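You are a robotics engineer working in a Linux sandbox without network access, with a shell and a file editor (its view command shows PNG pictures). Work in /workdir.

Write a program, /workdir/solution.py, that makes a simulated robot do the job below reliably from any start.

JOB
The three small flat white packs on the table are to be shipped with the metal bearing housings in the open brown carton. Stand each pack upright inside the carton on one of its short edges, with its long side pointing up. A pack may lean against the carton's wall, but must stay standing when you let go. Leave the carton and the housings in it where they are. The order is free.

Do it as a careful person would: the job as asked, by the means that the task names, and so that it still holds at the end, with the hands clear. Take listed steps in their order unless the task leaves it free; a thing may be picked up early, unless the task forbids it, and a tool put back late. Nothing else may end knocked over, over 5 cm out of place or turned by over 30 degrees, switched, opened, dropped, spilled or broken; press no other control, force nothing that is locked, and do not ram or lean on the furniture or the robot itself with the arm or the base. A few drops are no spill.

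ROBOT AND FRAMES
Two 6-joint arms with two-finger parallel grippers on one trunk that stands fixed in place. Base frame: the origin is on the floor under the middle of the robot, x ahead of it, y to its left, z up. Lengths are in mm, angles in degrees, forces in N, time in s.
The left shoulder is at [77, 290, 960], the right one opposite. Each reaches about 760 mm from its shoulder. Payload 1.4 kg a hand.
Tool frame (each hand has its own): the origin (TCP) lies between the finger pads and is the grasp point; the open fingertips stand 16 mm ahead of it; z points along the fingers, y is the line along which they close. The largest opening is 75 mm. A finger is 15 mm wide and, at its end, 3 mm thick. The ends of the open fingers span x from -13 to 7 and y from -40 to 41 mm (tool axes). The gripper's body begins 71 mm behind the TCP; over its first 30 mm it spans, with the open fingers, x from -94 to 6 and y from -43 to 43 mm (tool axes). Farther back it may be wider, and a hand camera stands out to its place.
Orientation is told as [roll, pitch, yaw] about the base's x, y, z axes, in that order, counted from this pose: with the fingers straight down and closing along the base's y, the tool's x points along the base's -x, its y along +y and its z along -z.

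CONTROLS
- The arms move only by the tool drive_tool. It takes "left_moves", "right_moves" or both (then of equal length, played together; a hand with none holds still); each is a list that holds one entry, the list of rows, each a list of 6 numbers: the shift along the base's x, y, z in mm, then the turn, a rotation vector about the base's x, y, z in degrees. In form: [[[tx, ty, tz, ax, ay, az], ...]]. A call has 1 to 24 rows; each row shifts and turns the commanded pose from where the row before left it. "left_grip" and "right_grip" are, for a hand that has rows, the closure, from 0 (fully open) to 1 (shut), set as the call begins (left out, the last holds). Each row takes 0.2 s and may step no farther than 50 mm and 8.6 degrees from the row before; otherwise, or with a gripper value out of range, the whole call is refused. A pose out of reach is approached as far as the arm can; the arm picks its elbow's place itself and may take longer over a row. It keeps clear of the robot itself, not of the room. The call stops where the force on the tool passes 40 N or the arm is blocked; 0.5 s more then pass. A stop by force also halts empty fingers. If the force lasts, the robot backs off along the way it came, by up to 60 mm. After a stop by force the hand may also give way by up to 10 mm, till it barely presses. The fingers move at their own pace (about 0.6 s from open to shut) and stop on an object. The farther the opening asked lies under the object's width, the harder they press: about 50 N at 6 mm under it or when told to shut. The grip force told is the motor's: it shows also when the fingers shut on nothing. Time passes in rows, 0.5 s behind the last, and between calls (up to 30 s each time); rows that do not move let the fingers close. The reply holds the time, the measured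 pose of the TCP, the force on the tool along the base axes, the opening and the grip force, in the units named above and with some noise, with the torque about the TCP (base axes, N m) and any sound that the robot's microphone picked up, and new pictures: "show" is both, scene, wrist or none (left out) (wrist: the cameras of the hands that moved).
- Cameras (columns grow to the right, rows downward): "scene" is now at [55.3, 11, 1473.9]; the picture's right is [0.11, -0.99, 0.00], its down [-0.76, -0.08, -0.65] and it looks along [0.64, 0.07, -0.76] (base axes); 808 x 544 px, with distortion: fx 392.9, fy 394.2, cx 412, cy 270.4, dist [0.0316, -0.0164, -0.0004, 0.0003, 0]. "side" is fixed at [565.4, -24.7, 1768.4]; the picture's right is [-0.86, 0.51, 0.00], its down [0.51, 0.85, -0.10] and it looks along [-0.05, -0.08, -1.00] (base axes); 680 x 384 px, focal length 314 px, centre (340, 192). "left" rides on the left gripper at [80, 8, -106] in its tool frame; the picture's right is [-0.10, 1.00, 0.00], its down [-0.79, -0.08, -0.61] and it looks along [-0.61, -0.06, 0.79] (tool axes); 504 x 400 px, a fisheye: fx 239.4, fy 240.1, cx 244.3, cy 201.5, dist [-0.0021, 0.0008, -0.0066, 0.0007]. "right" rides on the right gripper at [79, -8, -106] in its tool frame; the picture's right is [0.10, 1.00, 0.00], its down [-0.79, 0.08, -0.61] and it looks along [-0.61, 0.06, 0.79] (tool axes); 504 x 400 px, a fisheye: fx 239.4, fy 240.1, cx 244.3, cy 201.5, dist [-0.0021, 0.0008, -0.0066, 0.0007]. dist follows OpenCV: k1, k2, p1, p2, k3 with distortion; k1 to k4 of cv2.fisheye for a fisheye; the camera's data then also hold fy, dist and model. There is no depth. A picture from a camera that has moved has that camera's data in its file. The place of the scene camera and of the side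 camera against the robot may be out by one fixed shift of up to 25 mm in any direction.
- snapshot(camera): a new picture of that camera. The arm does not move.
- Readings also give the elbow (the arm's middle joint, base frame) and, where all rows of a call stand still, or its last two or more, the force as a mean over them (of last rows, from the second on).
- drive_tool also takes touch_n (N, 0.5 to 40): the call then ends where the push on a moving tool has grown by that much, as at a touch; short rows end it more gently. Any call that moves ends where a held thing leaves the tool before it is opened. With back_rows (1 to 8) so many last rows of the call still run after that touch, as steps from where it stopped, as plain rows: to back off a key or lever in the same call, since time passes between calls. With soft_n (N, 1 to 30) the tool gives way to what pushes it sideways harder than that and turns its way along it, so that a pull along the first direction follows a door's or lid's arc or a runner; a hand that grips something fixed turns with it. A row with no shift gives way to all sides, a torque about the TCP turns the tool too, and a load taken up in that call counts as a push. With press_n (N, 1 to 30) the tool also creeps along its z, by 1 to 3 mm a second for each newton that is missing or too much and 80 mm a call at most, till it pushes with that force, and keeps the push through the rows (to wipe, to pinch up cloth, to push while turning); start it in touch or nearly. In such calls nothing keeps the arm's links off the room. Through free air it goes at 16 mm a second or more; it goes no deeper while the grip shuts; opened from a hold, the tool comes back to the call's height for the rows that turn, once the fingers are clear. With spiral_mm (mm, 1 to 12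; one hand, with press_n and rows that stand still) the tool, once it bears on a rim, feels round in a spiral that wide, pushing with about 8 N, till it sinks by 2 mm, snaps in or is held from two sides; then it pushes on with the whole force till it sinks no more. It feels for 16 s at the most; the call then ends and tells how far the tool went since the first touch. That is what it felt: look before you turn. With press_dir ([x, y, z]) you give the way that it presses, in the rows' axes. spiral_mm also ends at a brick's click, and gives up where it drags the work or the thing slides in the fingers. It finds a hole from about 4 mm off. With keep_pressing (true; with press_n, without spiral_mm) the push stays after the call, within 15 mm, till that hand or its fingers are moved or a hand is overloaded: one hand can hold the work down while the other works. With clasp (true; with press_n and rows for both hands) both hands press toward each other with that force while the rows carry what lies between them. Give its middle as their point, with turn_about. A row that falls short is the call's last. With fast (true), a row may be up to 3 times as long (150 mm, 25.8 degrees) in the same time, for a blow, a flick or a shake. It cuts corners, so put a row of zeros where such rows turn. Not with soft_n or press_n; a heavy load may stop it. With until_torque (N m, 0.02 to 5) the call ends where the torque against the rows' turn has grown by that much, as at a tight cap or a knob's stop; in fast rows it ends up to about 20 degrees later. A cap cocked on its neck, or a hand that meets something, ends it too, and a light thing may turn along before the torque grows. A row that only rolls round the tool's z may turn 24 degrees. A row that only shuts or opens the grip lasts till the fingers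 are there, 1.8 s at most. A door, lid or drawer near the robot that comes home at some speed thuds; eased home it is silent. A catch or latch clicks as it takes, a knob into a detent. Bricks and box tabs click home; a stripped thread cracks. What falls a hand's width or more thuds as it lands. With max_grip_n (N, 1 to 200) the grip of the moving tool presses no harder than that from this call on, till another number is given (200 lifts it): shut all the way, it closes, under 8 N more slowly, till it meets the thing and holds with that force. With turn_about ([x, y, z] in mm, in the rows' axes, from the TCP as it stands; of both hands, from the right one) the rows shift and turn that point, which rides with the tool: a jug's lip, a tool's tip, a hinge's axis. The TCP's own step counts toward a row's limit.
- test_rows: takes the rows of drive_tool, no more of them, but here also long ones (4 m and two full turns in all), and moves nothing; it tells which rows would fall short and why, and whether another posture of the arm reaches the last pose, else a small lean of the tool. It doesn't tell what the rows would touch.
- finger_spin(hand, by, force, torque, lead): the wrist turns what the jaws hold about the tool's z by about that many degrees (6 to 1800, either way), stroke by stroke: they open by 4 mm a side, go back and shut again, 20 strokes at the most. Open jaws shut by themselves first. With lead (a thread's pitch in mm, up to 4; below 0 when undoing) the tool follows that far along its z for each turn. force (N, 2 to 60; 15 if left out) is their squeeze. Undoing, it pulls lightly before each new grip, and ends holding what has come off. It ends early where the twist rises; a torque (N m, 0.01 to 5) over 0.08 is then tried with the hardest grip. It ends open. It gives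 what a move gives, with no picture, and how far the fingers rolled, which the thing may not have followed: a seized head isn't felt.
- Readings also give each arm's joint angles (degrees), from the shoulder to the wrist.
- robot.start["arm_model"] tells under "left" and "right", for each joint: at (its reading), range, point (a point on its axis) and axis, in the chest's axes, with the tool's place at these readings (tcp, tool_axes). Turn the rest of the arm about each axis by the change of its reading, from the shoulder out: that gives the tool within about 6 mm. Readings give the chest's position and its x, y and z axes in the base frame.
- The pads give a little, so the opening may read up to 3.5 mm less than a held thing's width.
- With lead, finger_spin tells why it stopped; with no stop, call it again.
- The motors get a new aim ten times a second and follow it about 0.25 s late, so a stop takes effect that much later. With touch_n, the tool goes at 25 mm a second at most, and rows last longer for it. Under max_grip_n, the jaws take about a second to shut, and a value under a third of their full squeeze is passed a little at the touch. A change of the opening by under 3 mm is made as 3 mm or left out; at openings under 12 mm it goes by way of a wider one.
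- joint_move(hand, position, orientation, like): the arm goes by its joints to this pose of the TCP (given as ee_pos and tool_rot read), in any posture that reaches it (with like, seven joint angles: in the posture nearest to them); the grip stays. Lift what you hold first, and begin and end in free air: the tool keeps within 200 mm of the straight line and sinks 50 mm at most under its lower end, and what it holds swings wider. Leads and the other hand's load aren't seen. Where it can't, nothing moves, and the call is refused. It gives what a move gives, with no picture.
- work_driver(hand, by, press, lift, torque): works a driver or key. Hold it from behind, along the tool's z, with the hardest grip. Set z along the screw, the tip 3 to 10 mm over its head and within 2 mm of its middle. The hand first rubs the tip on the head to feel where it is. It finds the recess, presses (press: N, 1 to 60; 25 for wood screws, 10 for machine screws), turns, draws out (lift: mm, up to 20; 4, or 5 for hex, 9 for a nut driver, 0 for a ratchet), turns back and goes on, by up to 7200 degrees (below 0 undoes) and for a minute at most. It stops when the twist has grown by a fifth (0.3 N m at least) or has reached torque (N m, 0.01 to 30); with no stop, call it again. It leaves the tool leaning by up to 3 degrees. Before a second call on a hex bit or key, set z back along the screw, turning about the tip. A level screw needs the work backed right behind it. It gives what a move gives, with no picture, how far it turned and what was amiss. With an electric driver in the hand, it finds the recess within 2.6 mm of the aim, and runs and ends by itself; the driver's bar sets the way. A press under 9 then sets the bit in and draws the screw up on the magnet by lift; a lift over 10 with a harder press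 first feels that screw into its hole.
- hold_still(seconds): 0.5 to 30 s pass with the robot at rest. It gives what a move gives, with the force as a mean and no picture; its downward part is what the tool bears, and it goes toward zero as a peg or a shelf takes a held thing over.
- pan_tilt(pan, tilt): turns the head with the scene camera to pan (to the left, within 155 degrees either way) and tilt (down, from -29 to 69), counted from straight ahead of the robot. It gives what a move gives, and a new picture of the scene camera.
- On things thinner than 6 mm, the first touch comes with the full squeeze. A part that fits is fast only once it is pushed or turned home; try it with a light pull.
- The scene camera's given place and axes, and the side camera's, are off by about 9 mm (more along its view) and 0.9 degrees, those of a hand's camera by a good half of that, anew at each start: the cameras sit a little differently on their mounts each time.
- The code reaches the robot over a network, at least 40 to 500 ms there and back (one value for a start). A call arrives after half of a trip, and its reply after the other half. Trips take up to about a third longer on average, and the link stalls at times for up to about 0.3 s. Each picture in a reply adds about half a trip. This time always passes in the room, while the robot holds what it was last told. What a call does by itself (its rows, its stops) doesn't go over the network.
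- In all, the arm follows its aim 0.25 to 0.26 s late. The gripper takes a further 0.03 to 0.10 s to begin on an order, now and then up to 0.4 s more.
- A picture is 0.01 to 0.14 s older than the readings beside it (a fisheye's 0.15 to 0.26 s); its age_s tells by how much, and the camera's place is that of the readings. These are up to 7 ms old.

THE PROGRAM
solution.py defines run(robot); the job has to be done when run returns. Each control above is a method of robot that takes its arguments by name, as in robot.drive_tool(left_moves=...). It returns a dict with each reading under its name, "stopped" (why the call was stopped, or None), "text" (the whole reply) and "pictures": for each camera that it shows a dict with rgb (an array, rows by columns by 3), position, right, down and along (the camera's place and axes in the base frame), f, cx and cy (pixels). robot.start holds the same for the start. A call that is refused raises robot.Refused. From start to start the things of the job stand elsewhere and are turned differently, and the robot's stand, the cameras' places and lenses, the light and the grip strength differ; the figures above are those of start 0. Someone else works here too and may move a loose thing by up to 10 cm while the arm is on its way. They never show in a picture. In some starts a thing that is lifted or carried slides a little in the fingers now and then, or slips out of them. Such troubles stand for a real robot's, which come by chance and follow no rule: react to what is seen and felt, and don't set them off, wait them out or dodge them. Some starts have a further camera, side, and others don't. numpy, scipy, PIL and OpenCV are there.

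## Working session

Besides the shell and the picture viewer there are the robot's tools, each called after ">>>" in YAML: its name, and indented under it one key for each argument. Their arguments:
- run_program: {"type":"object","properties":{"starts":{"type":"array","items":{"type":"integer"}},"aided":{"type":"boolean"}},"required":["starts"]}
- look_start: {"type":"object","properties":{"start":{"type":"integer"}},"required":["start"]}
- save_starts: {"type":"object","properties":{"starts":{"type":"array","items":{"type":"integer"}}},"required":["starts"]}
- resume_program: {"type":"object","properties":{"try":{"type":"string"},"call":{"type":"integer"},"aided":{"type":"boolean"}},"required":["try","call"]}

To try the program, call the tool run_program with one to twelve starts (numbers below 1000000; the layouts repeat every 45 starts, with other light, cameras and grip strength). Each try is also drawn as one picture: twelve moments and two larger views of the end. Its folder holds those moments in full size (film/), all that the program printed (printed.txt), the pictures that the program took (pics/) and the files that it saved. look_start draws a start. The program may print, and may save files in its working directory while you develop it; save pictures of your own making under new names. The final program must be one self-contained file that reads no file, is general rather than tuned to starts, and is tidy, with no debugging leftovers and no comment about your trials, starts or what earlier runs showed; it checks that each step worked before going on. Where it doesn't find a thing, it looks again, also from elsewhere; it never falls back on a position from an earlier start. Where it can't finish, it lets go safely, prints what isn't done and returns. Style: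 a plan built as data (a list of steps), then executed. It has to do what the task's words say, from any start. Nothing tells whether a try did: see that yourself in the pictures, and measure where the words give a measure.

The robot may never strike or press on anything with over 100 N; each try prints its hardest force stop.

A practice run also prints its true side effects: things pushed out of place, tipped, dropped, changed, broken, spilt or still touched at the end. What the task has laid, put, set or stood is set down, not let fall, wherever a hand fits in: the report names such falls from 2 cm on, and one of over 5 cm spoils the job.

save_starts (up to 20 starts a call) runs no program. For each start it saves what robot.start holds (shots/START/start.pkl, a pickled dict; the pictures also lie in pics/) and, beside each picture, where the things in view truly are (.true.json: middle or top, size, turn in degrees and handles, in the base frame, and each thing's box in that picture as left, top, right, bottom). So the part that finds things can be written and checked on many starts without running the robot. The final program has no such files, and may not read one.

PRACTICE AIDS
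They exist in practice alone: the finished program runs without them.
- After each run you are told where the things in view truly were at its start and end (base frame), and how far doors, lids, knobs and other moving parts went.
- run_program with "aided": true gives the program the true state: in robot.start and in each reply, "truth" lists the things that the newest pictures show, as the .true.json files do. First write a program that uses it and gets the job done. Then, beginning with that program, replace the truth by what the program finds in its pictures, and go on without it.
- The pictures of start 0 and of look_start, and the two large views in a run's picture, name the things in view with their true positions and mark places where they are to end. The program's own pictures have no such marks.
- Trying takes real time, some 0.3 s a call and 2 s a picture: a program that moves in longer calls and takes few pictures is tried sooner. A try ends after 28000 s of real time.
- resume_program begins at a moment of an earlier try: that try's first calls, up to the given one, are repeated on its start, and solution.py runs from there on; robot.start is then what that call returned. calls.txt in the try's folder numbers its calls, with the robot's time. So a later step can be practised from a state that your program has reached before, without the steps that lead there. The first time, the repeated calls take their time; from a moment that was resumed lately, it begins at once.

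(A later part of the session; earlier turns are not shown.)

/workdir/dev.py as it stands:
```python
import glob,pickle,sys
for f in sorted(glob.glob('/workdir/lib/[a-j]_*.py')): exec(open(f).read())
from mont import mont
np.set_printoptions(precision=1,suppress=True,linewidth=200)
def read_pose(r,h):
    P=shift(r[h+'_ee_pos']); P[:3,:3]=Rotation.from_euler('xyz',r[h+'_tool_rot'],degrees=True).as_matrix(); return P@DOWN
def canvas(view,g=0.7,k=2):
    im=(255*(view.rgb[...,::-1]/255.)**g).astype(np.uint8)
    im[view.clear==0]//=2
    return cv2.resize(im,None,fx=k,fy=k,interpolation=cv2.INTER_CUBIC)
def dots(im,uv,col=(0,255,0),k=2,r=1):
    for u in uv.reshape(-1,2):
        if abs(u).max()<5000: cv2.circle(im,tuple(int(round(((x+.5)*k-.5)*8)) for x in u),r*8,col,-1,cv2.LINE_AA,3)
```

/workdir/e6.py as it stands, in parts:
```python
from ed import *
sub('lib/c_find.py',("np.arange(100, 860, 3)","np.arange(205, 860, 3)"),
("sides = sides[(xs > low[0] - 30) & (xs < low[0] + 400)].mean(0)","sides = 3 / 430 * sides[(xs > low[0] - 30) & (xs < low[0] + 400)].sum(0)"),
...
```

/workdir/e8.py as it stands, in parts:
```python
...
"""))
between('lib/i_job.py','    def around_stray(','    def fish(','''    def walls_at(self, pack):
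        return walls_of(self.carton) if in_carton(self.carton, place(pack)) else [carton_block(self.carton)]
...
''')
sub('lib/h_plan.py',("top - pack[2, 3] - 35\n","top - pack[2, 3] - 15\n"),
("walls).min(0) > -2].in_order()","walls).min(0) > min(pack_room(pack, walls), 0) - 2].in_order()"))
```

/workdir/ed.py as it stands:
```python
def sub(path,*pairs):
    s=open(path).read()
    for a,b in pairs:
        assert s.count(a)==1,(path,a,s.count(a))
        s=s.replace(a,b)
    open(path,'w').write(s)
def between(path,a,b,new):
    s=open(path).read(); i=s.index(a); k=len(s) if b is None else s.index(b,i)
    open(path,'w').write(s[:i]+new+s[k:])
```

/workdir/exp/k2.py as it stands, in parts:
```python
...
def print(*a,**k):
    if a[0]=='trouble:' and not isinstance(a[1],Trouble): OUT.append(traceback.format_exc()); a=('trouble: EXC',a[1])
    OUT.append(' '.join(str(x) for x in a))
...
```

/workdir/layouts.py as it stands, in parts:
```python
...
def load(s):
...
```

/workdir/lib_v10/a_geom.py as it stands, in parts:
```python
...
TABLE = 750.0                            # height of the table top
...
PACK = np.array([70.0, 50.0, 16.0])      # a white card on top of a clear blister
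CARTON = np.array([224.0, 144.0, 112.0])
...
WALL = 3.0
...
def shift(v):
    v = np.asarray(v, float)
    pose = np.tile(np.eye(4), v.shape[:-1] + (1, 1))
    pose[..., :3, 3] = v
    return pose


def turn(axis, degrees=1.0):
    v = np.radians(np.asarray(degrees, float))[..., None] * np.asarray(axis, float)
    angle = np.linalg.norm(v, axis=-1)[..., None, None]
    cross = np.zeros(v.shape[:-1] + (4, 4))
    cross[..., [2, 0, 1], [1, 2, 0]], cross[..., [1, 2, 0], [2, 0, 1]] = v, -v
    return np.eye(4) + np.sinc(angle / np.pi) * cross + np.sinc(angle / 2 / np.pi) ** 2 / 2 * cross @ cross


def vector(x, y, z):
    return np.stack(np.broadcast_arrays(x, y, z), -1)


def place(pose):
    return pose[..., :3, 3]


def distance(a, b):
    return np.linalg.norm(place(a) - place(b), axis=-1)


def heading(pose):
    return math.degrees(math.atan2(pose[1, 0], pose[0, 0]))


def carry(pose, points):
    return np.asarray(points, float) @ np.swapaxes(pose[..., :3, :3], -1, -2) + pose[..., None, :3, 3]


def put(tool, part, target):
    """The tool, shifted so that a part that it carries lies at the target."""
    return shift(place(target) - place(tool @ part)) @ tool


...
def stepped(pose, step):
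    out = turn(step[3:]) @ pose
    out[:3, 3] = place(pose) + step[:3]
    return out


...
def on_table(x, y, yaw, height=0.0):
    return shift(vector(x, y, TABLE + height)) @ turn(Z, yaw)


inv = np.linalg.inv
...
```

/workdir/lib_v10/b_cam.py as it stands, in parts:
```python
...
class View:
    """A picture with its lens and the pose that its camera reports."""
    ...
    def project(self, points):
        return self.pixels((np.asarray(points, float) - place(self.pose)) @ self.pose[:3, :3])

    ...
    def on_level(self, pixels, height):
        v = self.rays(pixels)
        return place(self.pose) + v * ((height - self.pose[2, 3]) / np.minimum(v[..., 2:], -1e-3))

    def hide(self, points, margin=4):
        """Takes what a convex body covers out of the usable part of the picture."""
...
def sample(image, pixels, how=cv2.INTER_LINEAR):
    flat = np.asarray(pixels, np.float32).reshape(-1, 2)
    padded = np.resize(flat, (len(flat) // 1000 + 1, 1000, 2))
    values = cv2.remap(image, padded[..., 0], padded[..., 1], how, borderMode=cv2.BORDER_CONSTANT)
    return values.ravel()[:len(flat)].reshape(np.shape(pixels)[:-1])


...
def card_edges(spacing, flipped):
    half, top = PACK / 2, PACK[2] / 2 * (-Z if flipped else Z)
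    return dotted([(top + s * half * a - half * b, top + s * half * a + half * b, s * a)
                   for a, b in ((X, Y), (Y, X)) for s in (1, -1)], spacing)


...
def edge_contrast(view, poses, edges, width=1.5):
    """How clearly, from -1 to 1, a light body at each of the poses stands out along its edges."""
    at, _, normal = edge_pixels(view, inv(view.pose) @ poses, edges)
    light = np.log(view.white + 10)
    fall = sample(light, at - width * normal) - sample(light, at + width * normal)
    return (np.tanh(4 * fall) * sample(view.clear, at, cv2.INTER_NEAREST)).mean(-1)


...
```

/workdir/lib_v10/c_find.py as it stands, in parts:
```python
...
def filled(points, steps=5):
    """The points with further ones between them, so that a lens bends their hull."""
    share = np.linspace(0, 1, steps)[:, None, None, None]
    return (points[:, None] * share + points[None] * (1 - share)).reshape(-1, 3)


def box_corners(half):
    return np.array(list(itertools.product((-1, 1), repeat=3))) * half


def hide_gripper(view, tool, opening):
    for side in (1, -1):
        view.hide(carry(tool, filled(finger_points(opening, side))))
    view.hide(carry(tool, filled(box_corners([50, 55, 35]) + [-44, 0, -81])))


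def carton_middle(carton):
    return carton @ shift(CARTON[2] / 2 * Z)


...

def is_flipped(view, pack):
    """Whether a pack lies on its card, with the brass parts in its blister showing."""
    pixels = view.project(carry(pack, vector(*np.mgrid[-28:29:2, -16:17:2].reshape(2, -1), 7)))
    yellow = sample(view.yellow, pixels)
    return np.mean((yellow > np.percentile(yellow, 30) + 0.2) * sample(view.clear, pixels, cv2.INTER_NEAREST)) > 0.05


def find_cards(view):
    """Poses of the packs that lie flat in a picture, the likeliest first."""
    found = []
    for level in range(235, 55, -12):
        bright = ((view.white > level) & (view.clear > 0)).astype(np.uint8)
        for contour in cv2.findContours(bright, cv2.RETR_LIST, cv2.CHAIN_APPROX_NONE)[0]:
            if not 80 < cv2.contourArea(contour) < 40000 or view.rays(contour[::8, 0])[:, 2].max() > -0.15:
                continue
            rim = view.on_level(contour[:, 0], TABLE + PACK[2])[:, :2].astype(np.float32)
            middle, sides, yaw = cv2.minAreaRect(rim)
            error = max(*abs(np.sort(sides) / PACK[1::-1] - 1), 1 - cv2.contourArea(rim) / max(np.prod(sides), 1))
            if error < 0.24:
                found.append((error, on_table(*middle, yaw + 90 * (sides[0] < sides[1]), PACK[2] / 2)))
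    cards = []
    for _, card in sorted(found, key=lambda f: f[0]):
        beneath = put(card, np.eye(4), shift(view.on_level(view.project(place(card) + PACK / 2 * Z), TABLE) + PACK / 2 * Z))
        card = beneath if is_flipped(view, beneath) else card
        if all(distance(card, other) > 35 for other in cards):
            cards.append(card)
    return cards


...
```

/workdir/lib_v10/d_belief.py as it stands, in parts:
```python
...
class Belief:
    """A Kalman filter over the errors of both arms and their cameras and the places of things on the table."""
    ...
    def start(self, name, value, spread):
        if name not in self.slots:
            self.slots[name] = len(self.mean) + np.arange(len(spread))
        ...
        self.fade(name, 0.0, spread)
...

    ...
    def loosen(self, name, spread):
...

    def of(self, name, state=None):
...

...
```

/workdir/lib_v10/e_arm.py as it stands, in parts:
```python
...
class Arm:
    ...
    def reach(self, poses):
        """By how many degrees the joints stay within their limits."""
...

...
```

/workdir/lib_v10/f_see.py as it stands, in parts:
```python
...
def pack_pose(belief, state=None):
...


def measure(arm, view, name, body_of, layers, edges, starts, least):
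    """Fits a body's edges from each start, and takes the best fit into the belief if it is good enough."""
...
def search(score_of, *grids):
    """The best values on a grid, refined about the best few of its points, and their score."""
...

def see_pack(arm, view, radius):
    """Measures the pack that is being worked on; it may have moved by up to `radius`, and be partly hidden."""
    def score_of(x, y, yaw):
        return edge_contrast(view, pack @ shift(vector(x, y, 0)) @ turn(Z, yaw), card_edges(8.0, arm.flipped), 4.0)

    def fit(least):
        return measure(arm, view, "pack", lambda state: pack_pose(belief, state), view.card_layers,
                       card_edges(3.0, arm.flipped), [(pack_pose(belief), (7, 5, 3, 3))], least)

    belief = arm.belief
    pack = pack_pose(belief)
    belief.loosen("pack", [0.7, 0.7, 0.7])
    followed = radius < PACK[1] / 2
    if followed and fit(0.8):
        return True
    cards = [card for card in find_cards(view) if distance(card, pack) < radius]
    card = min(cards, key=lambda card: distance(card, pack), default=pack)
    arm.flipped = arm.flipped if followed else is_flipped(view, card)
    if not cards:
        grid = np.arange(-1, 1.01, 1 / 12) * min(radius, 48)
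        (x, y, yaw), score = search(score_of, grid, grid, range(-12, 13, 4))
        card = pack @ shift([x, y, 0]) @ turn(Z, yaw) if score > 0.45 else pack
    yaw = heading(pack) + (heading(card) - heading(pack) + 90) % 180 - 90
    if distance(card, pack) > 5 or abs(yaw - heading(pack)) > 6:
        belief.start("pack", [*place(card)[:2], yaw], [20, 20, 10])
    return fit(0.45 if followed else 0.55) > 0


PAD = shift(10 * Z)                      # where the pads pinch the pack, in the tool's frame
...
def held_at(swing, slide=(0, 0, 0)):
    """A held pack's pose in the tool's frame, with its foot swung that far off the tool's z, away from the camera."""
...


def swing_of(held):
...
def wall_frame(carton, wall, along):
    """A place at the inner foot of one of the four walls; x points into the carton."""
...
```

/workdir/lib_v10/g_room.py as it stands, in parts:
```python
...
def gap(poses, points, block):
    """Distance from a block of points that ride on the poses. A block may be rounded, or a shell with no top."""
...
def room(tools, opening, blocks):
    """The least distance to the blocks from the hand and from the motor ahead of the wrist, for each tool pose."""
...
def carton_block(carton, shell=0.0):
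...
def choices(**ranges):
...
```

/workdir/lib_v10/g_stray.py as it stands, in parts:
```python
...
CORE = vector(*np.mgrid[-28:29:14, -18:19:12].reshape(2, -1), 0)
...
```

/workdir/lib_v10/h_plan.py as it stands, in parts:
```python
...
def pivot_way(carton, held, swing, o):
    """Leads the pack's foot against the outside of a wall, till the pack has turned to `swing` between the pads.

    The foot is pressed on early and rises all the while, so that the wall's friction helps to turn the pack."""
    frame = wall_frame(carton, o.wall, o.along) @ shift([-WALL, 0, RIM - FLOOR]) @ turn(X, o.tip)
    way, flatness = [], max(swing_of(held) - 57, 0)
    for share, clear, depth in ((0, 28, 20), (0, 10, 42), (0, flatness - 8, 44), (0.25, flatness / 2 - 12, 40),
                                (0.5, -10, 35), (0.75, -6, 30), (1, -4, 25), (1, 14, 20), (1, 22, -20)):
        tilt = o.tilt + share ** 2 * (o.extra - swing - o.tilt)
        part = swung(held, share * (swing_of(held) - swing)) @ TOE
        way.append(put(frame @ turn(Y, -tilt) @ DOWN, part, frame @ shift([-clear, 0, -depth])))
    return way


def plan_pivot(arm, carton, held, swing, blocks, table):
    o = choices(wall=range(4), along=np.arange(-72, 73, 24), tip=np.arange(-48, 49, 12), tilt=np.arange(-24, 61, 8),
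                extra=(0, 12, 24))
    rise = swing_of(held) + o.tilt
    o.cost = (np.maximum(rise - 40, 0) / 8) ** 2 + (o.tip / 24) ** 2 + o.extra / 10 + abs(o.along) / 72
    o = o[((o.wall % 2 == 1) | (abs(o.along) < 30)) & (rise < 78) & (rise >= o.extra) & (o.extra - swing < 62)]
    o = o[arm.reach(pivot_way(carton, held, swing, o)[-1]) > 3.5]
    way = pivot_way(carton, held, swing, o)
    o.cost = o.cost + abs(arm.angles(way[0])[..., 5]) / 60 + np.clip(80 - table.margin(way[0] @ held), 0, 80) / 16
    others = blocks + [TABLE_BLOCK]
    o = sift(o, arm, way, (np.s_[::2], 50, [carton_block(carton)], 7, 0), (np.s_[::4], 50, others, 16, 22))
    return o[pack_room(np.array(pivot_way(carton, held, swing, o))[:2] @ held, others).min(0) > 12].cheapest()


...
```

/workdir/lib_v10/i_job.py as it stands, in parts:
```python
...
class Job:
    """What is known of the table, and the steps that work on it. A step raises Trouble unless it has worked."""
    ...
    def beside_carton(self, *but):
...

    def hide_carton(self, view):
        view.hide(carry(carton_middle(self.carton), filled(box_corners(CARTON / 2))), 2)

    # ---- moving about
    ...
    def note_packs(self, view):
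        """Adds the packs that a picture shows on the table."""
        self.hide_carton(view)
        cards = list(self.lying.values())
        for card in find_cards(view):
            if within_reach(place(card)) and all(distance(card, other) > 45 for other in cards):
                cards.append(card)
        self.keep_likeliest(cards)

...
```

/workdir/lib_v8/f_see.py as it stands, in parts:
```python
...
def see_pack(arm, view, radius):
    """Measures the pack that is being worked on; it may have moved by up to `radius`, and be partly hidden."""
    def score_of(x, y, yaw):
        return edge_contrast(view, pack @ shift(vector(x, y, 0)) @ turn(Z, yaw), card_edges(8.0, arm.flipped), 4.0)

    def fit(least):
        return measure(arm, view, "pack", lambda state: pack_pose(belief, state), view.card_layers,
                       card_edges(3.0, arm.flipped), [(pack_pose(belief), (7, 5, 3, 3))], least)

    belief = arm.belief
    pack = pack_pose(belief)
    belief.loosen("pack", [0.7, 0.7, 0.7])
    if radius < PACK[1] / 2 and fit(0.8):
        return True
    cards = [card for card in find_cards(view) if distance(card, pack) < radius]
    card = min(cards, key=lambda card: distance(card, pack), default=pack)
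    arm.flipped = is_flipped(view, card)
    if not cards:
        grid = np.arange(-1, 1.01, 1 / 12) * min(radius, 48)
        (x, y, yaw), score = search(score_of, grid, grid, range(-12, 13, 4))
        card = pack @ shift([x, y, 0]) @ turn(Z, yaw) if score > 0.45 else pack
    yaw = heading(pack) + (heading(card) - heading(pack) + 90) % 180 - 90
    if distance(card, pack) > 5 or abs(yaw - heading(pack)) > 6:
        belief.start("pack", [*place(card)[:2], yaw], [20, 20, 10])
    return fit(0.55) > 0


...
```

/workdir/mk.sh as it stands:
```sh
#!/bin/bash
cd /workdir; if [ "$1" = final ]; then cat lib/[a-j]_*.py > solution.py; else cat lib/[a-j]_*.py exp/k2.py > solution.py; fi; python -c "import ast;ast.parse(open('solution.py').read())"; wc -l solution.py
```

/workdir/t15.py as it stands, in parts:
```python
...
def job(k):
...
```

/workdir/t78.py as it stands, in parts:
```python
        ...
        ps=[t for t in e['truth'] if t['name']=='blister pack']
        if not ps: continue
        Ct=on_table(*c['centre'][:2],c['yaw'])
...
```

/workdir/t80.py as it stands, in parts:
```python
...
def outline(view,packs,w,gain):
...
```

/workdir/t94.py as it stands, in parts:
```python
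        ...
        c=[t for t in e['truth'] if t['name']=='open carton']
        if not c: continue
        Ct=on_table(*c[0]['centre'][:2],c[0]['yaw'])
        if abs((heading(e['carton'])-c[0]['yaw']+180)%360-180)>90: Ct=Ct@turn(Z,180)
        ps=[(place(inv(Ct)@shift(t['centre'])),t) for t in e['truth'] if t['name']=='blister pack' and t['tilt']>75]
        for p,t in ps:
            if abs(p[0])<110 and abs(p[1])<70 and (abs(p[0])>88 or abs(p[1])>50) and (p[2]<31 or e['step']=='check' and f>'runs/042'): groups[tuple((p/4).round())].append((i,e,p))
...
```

View /workdir/v/a.png

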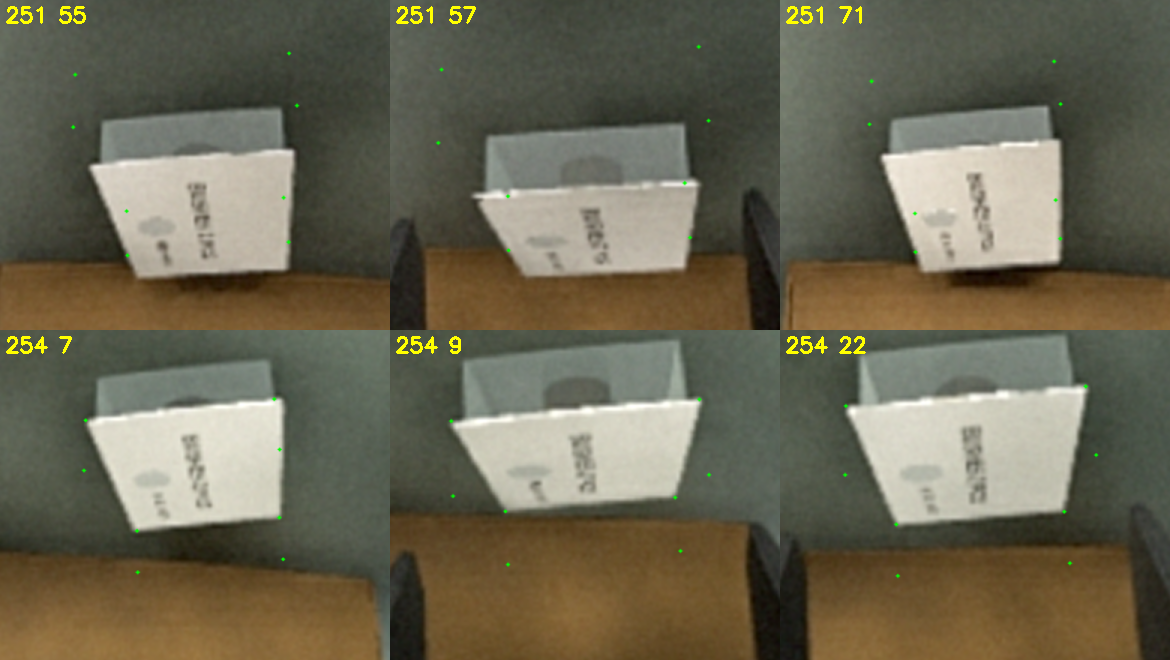

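```bash
cd /workdir && cat > e9.py <<'E'
from ed import *
between('lib/c_find.py','def is_flipped(','def find_cards(','''def is_flipped(view, pack, flipped=False):
    """Whether a pack lies on its card: the brass parts in its blister then show within the card's outline."""
    pixels = view.project(carry(pack, vector(*np.mgrid[-28:29:2, -18:19:2].reshape(2, -1), -8 if flipped else 8)))
    yellow = sample(view.yellow, pixels)
    return np.mean((yellow > np.percentile(yellow, 30) + 0.2) * sample(view.clear, pixels, cv2.INTER_NEAREST)) > 0.05


''')
sub('lib/c_find.py',('''        beneath = put(card, np.eye(4), shift(view.on_level(view.project(place(card) + PACK / 2 * Z), TABLE) + PACK / 2 * Z))
        card = beneath if is_flipped(view, beneath) else card
        if all(distance(card, other) > 35 for other in cards):
            cards.append(card)
    return cards
''','''        flipped = is_flipped(view, card)
        if flipped:
            card = put(card, shift(-PACK / 2 * Z), shift(view.on_level(view.project(place(card) + PACK / 2 * Z), TABLE)))
        if all(distance(card, other) > 35 for other, _ in cards):
            cards.append((card, flipped))
    return cards
'''),('"""Poses of the packs that lie flat in a picture, the likeliest first."""','"""The packs that lie flat in a picture, the likeliest first: the pose of each, and whether it is flipped."""'))
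between('lib/f_see.py','def see_pack(','PAD = ','''def search_card(view, near, radius, flipped):
    """The pose within `radius` of `near` at which a pack's card fits the picture best, or else `near`."""
    def poses(x, y, yaw):
        return near @ shift(vector(x, y, 0)) @ turn(Z, yaw)

    def score_of(*values):
        inner = carry(poses(*values), CORE * 1.15 + PACK / 2 * (-Z if flipped else Z))
        return (edge_contrast(view, poses(*values), card_edges(8.0, flipped), 4.0)
                + sample(view.white, view.project(inner)).mean(-1) / 255)

    grid = np.arange(-1, 1.01, 1 / 12) * min(radius, 48)
    card = poses(*search(score_of, grid, grid, range(-12, 13, 4))[0])
    return card if edge_contrast(view, card, card_edges(8.0, flipped), 4.0) > 0.45 else near


def see_pack(arm, view, radius):
    """Measures the pack that is being worked on; it may have moved by up to `radius`, and be partly hidden."""
    def fit(least):
        return measure(arm, view, "pack", lambda state: pack_pose(belief, state), view.card_layers,
                       card_edges(3.0, arm.flipped), [(pack_pose(belief), (7, 5, 3, 3))], least)

    belief = arm.belief
    pack = pack_pose(belief)
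    belief.loosen("pack", [0.7, 0.7, 0.7])
    followed = radius < PACK[1] / 2
    if followed and fit(0.8):
        return True
    cards = [found for found in find_cards(view) if distance(found[0], pack) < radius]
    if cards:
        card, flipped = min(cards, key=lambda found: distance(found[0], pack))
    else:
        card = search_card(view, pack, radius, followed and arm.flipped)
        flipped = not followed and is_flipped(view, card)
        card = search_card(view, pack, radius, True) if flipped else card
    arm.flipped = arm.flipped if followed else flipped
    yaw = heading(pack) + (heading(card) - heading(pack) + 90) % 180 - 90
    if distance(card, pack) > 5 or abs(yaw - heading(pack)) > 6:
        belief.start("pack", [*place(card)[:2], yaw], [20, 20, 10])
    return fit(0.45 if followed else 0.55) > 0


''')
sub('lib/c_find.py',("def is_flipped(view, pack, flipped=False):","def is_flipped(view, pack):"),("-8 if flipped else 8)))","PACK[2] / 2)))"))
sub('lib/i_job.py',('''    def hide_carton(self, view):
        view.hide(carry(carton_middle(self.carton), filled(box_corners(CARTON / 2))), 2)
''','''    def hide_carton(self, view, pack=None):
        """Takes the carton out of a picture; only its opening, if a pack is seen in front of one of its walls."""
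        corners = box_corners(CARTON / 2)
        if pack is not None:
            depths = (inv(wall_frame(self.carton, np.arange(4), 0)) @ np.array([pack, view.pose])[:, None])[..., 0, 3]
            corners = corners[1::2] if (depths.max(0) < -WALL).any() else corners
        view.hide(carry(carton_middle(self.carton), filled(corners)), 2)
'''),("        for card in find_cards(view):\n","        for card, _ in find_cards(view):\n"),
("        self.hide_carton(view)\n        if not see_pack","        self.hide_carton(view, self.lying[number])\n        if not see_pack"))
E
python e9.py; cat > t98.py <<'E'
import sys,glob,pickle
LIB=sys.argv[1]
for f in sorted(glob.glob(f'/workdir/{LIB}/[a-j]_*.py')): exec(open(f).read())
rng=np.random.default_rng(1); bad=[]; n=collections.Counter()
for f in sorted(glob.glob('runs/03[5-9]*/log.pkl')+glob.glob('runs/0[45]*/log.pkl')):
    try: L=pickle.load(open(f,'rb'))
    except Exception: continue
    prev=-9
    for i,e in enumerate(L):
        if 'pack' not in e or not e['truth']: continue
        first=i-prev>1; prev=i
        c=[t for t in e['truth'] if t['name']=='open carton']; ps=[t for t in e['truth'] if t['name']=='blister pack']
        if not ps or not first: continue
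        t=min(ps,key=lambda t:np.linalg.norm(t['centre']-place(e['pack'])))
        if np.linalg.norm(t['centre']-place(e['pack']))>40 or 10<t['tilt']<170: continue
        near=gap(e['pack'],[0*X],carton_block(e['carton']))[0]<90; flip=t['tilt']>170
        if not near and not flip and rng.random()>0.15: continue
        true=on_table(*t['centre'][:2],t['yaw'],8)
        if abs((heading(true)-heading(e['pack'])+90)%180-90)>45: true=true@turn(Z,90)
        B=Belief(); B.start('pack',np.r_[place(true)[:2],heading(true)]+rng.normal(0,[8,8,3]),[12,12,6]); B.start('e',0,[3,3,3,.5,.5,.5])
        arm=types.SimpleNamespace(belief=B,errors=['e'],flipped=False,camera=lambda s=None:stepped(e['cam'],B.of('e',s)))
        v=View(e['pic']); v.pose=e['cam']; hide_gripper(v,e['tool'],e['opening'])
        j=types.SimpleNamespace(carton=e['carton']); Job.hide_carton(j,v,*([pack_pose(B)] if LIB=='lib' else []))
        ok=see_pack(arm,v,110); err=np.linalg.norm((place(pack_pose(B))-place(true))[:2]); n[near,flip]+=1
        ref=np.linalg.norm((place(pack_pose(B))-place(e['pack']))[:2])
        if not ok or arm.flipped!=flip or (err>11 and ref>4) or err>15: bad.append(f"{f[5:17]}:{i} {'F'*flip}>{'F'*bool(arm.flipped)} ok{int(ok)} {err:.0f}/{ref:.0f}")
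print(LIB,dict(n),len(bad),bad)
E
export OMP_NUM_THREADS=1; (timeout 560 python t98.py lib_v10 > v/p1.txt 2>&1 &); timeout 560 python t98.py lib; sleep 5; cat v/p1.txt
```

```text
lib {(np.True_, False): 58, (np.False_, True): 3, (np.False_, False): 32, (np.True_, True): 2} 35 ['035_start82/:8 > ok1 17/0', '036_start46/:18 > ok1 24/0', '036_start47/:10 > ok1 17/0', '036_start55/:70 > ok1 16/1', '036_start55/:78 > ok1 19/0', '037_start148:40 > ok1 26/0', '037_start151:16 > ok1 15/0', '037_start151:56 > ok1 17/0', '037_start151:64 > ok1 18/0', '037_start151:71 > ok1 18/0', '037_start151:79 > ok1 18/0', '037_start151:87 > ok1 19/0', '037_start173:10 > ok1 15/0', '037_start173:14 > ok1 17/0', '037_start173:26 > ok1 17/0', '043_start141:28 > ok1 23/0', '043_start148:37 > ok1 27/0', '043_start190:8 > ok1 20/0', '043_start202:7 > ok1 16/0', '043_start202:15 > ok1 15/0', '043_start202:61 > ok1 18/0', '050_start187:29 > ok1 33/0', '051_start141:7 > ok1 17/0', '051_start141:33 > ok1 21/0', '051_start148:32 > ok1 29/0', '051_start166:14 > ok1 19/0', '051_start186:105 > ok1 27/1', '051_start187:61 > ok1 30/1', '051_start193:28 > ok1 24/0', '051_start51/:16 > ok1 19/0', '052_start240:8 > ok1 16/0', '052_start251:84 > ok1 19/15', '052_start251:88 > ok1 21/14', '052_start251:101 > ok1 25/15', '052_start251:105 > ok1 24/0']
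lib_v10 {(np.True_, False): 58, (np.False_, True): 3, (np.False_, False): 32, (np.True_, True): 2} 33 ['035_start82/:8 > ok1 17/0', '036_start46/:18 > ok1 24/0', '036_start47/:10 >F ok1 18/2', '036_start55/:70 > ok1 16/1', '036_start55/:78 > ok1 19/0', '037_start148:40 > ok1 26/0', '037_start151:16 > ok1 15/0', '037_start151:56 > ok1 17/0', '037_start151:64 > ok1 18/0', '037_start151:71 > ok1 18/0', '037_start151:79 > ok1 18/0', '037_start151:87 > ok1 19/0', '037_start173:10 > ok1 15/0', '037_start173:14 > ok1 17/0', '037_start173:26 > ok1 17/0', '037_start173:54 F> ok1 4/13', '043_start141:28 > ok1 23/0', '043_start148:37 > ok1 27/0', '043_start190:8 > ok1 20/0', '043_start202:7 > ok1 16/0', '043_start202:15 > ok1 15/0', '043_start202:61 > ok1 18/0', '050_start187:29 > ok1 33/0', '051_start141:7 > ok1 17/0', '051_start141:33 > ok1 21/0', '051_start148:32 > ok1 29/0', '051_start166:14 > ok1 19/0', '051_start186:105 > ok1 27/1', '051_start187:61 > ok1 30/1', '051_start193:28 > ok1 24/0', '051_start51/:16 > ok1 19/0', '052_start240:8 > ok1 16/0', '052_start251:105 > ok1 24/0']
```

```bash
cd /workdir && python - <<'E'
from ed import *
sub('t98.py',("        B=Belief();","""        if not c: continue
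        Ct=on_table(*c[0]['centre'][:2],c[0]['yaw'])
        if abs((heading(e['carton'])-c[0]['yaw']+180)%360-180)>90: Ct=Ct@turn(Z,180)
        true=e['carton']@inv(Ct)@true
        B=Belief();"""),("if not ps or not first: continue","if not ps: continue"),("(err>11 and ref>4) or err>15","(err>7 and ref>3) or err>15"),("rng.random()>0.15","rng.random()>0.05"),(">40 or",">50 or"))
E
export OMP_NUM_THREADS=1; (timeout 560 python t98.py lib_v10 > v/p1.txt 2>&1 &); timeout 560 python t98.py lib; sleep 8; cat v/p1.txt
```

```text
lib {(np.True_, False): 218, (np.False_, False): 25, (np.False_, True): 7, (np.True_, True): 6} 14 ['036_start46/:83 F> ok1 12/15', '036_start46/:84 F> ok1 10/14', '037_start173:55 F> ok1 12/15', '037_start173:56 F> ok1 12/15', '052_start251:71 > ok1 7/14', '052_start251:72 > ok1 8/20', '052_start251:73 > ok1 9/27', '052_start251:85 > ok1 9/20', '052_start251:86 > ok1 8/25', '052_start251:88 > ok1 8/14', '052_start251:89 > ok1 8/20', '052_start251:90 > ok1 7/29', '052_start251:102 > ok1 8/19', '052_start251:103 > ok1 10/26']
lib_v10 {(np.True_, False): 218, (np.False_, False): 25, (np.False_, True): 7, (np.True_, True): 6} 19 ['036_start46/:84 F> ok1 10/14', '036_start47/:63 > ok0 54/53', '036_start50/:84 F> ok1 20/18', '036_start55/:79 >F ok1 2/1', '037_start173:12 >F ok1 6/6', '037_start173:56 F> ok0 36/34', '043_start191:61 > ok0 70/67', '051_start148:44 >F ok1 3/3', '052_start230:31 >F ok1 5/1', '052_start251:55 > ok1 19/0', '052_start251:56 > ok1 20/0', '052_start251:57 > ok1 26/0', '052_start251:73 > ok1 15/4', '052_start251:86 > ok1 19/3', '052_start251:89 > ok1 17/0', '052_start251:90 > ok1 22/4', '052_start251:102 > ok1 16/2', '052_start251:103 > ok1 20/0', '052_start264:89 > ok1 25/27']
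```

```bash
cd /workdir && cat > t99.py <<'E'
from dev import *
def frac(view,pack,flip,th=0.2):
    pixels = view.project(carry(pack, vector(*np.mgrid[-28:29:2, -18:19:2].reshape(2, -1), -8 if flip else 8)))
    yellow = sample(view.yellow, pixels)
    return np.mean((yellow > np.percentile(yellow, 30) + th) * sample(view.clear, pixels, cv2.INTER_NEAREST))
A={True:[],False:[]}
for f in sorted(glob.glob('runs/0[345]*/log.pkl')):
    try: L=pickle.load(open(f,'rb'))
    except Exception: continue
    for i,e in enumerate(L):
        if 'pack' not in e or not e['truth']: continue
        ps=[t for t in e['truth'] if t['name']=='blister pack']
        if not ps: continue
        t=min(ps,key=lambda t:np.linalg.norm(t['centre']-place(e['pack'])))
        if np.linalg.norm(t['centre']-place(e['pack']))>30 or 10<t['tilt']<170: continue
        flip=t['tilt']>170
        if not flip and i%4: continue
        v=View(e['pic']); v.pose=e['cam']; hide_gripper(v,e['tool'],e['opening'])
        A[flip].append((round(frac(v,e['pack'],flip),2),round(frac(v,e['pack'],flip,0.14),2),f'{f[6:17]}:{i}'))
print([(float(a),float(b),c) for a,b,c in sorted(A[True])]); print(len(A[False]),[(float(a),float(b),c) for a,b,c in sorted(A[False],key=lambda r:r[1])[-12:]])
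E
OMP_NUM_THREADS=1 timeout 560 python t99.py
```

```text
[(0.0, 0.0, '31_start128:54'), (0.05, 0.06, '31_start112:11'), (0.07, 0.07, '31_start128:53'), (0.09, 0.1, '31_start128:52'), (0.11, 0.16, '36_start46/:83'), (0.13, 0.15, '36_start46/:84'), (0.13, 0.18, '36_start50/:84'), (0.13, 0.23, '37_start173:54'), (0.14, 0.2, '43_start193:35'), (0.14, 0.22, '36_start50/:83'), (0.14, 0.22, '43_start193:34'), (0.15, 0.16, '31_start112:12'), (0.15, 0.22, '37_start173:55'), (0.18, 0.23, '36_start46/:82'), (0.19, 0.25, '35_start70/:54'), (0.21, 0.26, '36_start50/:82'), (0.22, 0.24, '37_start173:56'), (0.22, 0.25, '43_start193:36')]
276 [(0.0, 0.0, '52_start254:36'), (0.0, 0.0, '52_start254:40'), (0.0, 0.0, '52_start254:48'), (0.0, 0.0, '52_start254:60'), (0.0, 0.0, '52_start254:68'), (0.0, 0.0, '52_start257:24'), (0.0, 0.0, '52_start257:32'), (0.0, 0.0, '52_start257:44'), (0.0, 0.0, '52_start257:48'), (0.0, 0.0, '52_start257:52'), (0.15, 0.19, '52_start254:20'), (0.44, 0.56, '52_start254:8')]
```

```bash
cd /workdir && python - <<'E'
from ed import *
sub('lib/c_find.py',("np.percentile(yellow, 30) + 0.2) * sample(view.clear, pixels, cv2.INTER_NEAREST)) > 0.05","np.percentile(yellow, 30) + 0.16) * sample(view.clear, pixels, cv2.INTER_NEAREST)) > 0.035"))
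E
cat > t96.py <<'E'
from t15 import *
for k,hand in ((3,'left'),):
  j=job(k); arm=j.arms[hand]; j.lying={}
  for b,along in ((50,4),(58,4),(58,5),(62,4),(62,6),(46,8)):
   for swing in (-5,-21):
    held=held_at(b,along*-X); carton=j.carton
    o = choices(wall=range(4), along=np.arange(-72, 73, 24), tip=np.arange(-48, 49, 12), tilt=np.arange(-24, 61, 8), extra=(0, 12, 24))
    rise = swing_of(held) + o.tilt
    o = o[((o.wall % 2 == 1) | (abs(o.along) < 30)) & (rise < 78) & (rise >= o.extra) & (o.extra - swing < 62)]
    way=np.array(pivot_way(carton, held, swing, o)); ok=arm.reach(way).min(0)>3.5
    r=room(way[:,ok],50,[carton_block(carton)]); i=r[::2].min(0).argmax()
    p=plan_pivot(arm,carton,held,swing,j.beside_carton(),j.table)
    print(b,place(inv(held)@PAD)[0].round(),swing,r[:,i],o.tilt[ok][i],o.extra[ok][i],p and (round(p.cost),int(p.tilt),int(p.extra)))
E
OMP_NUM_THREADS=1 python t96.py
```

```text
50 -19.0 -5 [56.6 30.  13.7 14.2 16.1 17.2 23.6 30.6 71.2] 24 0 (12, 16, 0)
50 -19.0 -21 [56.6 30.  13.7 14.4 17.4 18.2 21.6 32.6 73. ] 24 0 (11, 16, 0)
58 -19.0 -5 [48.9 21.9  6.6 11.3 14.2 16.7 23.6 30.6 71.2] 16 0 None
58 -19.0 -21 [48.9 21.9  6.6 11.2 15.6 17.8 21.6 32.6 73. ] 16 0 None
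58 -18.0 -5 [48.  21.   5.7 10.4 13.2 15.7 22.7 29.6 70.2] 16 0 None
58 -18.0 -21 [48.  21.   5.7 10.2 14.6 16.8 20.6 31.7 72.1] 16 0 None
62 -19.0 -5 [42.8 14.9  3.6  9.3 12.5 16.2 23.6 30.6 71.2] 8 0 None
62 -19.0 -21 [42.8 14.9  3.6  9.2 14.2 17.5 21.6 32.6 73. ] 8 0 None
62 -17.0 -5 [40.9 13.5  1.8  7.5 10.5 14.3 21.7 28.7 69.2] 8 0 None
62 -17.0 -21 [40.9 13.5  1.8  7.2 12.6 15.5 19.6 30.7 71.2] 8 0 None
46 -15.0 -5 [53.5 27.  11.5 10.4 13.2 15.1 19.6 31.5 70.2] 24 12 (15, 24, 0)
46 -15.0 -21 [53.5 27.  11.5 10.6 13.6 14.2 17.7 28.8 69.4] 24 0 (15, 24, 0)
```

```bash
cd /workdir && python - <<'E'
from ed import *
sub('lib/h_plan.py',("max(swing_of(held) - 57, 0)","max(swing_of(held) - 53, 0)"),("[carton_block(carton)], 7, 0)","[carton_block(carton)], 4, 8)"))
E
OMP_NUM_THREADS=1 python t96.py | cut -c1-110 | awk 'NR%2==1'; for s in 247 254 251; do grep -B4 -E "has turned in|does not hang" runs/052_start$s/log.txt | grep -v "^--" | sed -E 's/ +/ /g; s/est\(c\)//; s/carton [0-9.]+ \[[^]]*\]//' | cut -c1-130; done;  grep -B3 -A2 -E "no way to grip" runs/052_start257/log.txt | sed -E 's/ +/ /g; s/est\(c\)//' | cut -c1-130
```

```text
50 -19.0 -5 [56.6 30.  13.7 14.2 16.1 17.2 23.6 30.6 71.2] 24 0 (5, 0, 0)
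58 -19.0 -5 [48.9 21.9  9.9 13.2 14.2 16.7 23.6 30.6 71.2] 16 0 (8, 0, 0)
58 -18.0 -5 [48.  21.   8.9 12.3 13.2 15.7 22.7 29.6 70.2] 16 0 (8, 0, 0)
62 -19.0 -5 [42.8 14.9  7.3 11.2 12.5 16.2 23.6 30.6 71.2] 8 0 (16, 8, 0)
62 -17.0 -5 [40.9 13.5  5.3  9.5 10.5 14.3 21.7 28.7 69.2] 8 0 (17, 8, 0)
46 -15.0 -5 [53.5 27.  11.5 10.4 13.2 15.1 19.6 31.5 70.2] 24 12 (6, 8, 0)
 DRIFT #159 settle [ -0.1 23. -11.1] q3 95.9
 [38]  swing -7.0 pinch [-27.6 -0.3 3.6]  [-141.1 -1.9 160.2] true-est [-3.1 -0. -2.2] tilt 83 (was -13; 1.53)
#161 t335.3 stand the pack in the carton left cost=4.0 wall=0.0 along=24.0 tip=6.0 lean=6.0 rest=3.0 drop=0.0 arch=0.0 slope=0.0 i
 [39]  swing -1.9 pinch [-31. -0.3 5. ]  [-68.2 16.5 158. ] true-est [-1.3 -0. -4. ] tilt 93 (was -7; 1.74)
trouble: the pack has turned in the fingers
 [40] carton 0.95 (110,) [403. 39.5 -87.4] swing -1.9 pinch [-31. -0.3 5. ]  [-112.3 16.3 216.7] true-est [-0.2 0.6 -1.7] tilt 57
 [41] carton 0.97 (25,) [403.9 39.2 -87.6] swing -1.9 pinch [-31. -0.3 5. ]  [ 12.4 -53.8 231.7] true-est [ 1.9 3.3 -2.7] tilt 60
#167 t348.2 turn the pack upright left -9
 plan_pivot cost=1.1 wall=0.0 along=0.0 tip=0.0 tilt=8.0 extra=0.0
trouble: the pack does not hang in the fingers as it should
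 DRIFT #270 pivot [ 7.7 18.7 -11.6] q3 85.4
 DRIFT #271 settle [ 7.7 20.3 -11.6] q3 84.8
 [64]  swing -5.5 pinch [-26.4 0. 4.6]  [-50.6 97.4 153.6] true-est [1.4 5.5 3.4] tilt 83 (was -11; 1.64)
#273 t617.3 stand the pack in the carton left cost=0.3 wall=1.0 along=12.0 tip=0.0 lean=4.0 rest=3.0 drop=0.0 arch=0.0 slope=0.0 i
trouble: the pack does not hang in the fingers as it should
 DRIFT #66 settle [ -5.2 -20.5 -17.3] q3 53.4
 [19]  swing -19.6 pinch [-25.6 0. 6.4]  [ -53.1 -104. 159.7] true-est [ 0.2 1.8 -3.7] tilt 86 (was -21; 1.53)
#68 t167.5 stand the pack in the carton right cost=6.2 wall=1.0 along=-30.0 tip=-18.0 lean=10.0 rest=7.0 drop=0.0 arch=10.0 slope=
 [20]  swing -28.6 pinch [-30. 0. 3.6]  [ 14.3 -32.9 153.6] true-est [ 0.7 5.4 -2.6] tilt 90 (was -20; 1.47)
trouble: the pack does not hang in the fingers as it should
 [32] pack 1 [618.7 176.3 -84.8]  [ 148.5 -102.2 8. ] true-est [ 4.8 -2. 0. ] tilt 0
 [33] pack 1 [643.4 229.3 -83.9]  [ 205.3 -115.5 8. ] true-est [ 5.3 -1.1 0. ] tilt 0
#178 t323.2 grip the pack with the left hand left 0
trouble: the left hand has no way to grip the pack
#178 t323.2 survey the table
 [34] carton 0.90 [487.8 52.3 78. ]
```

```bash
cd /workdir && ./mk.sh; rm -rf lib_v10; cp -r lib lib_v10
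```

```text
2392 solution.py
```

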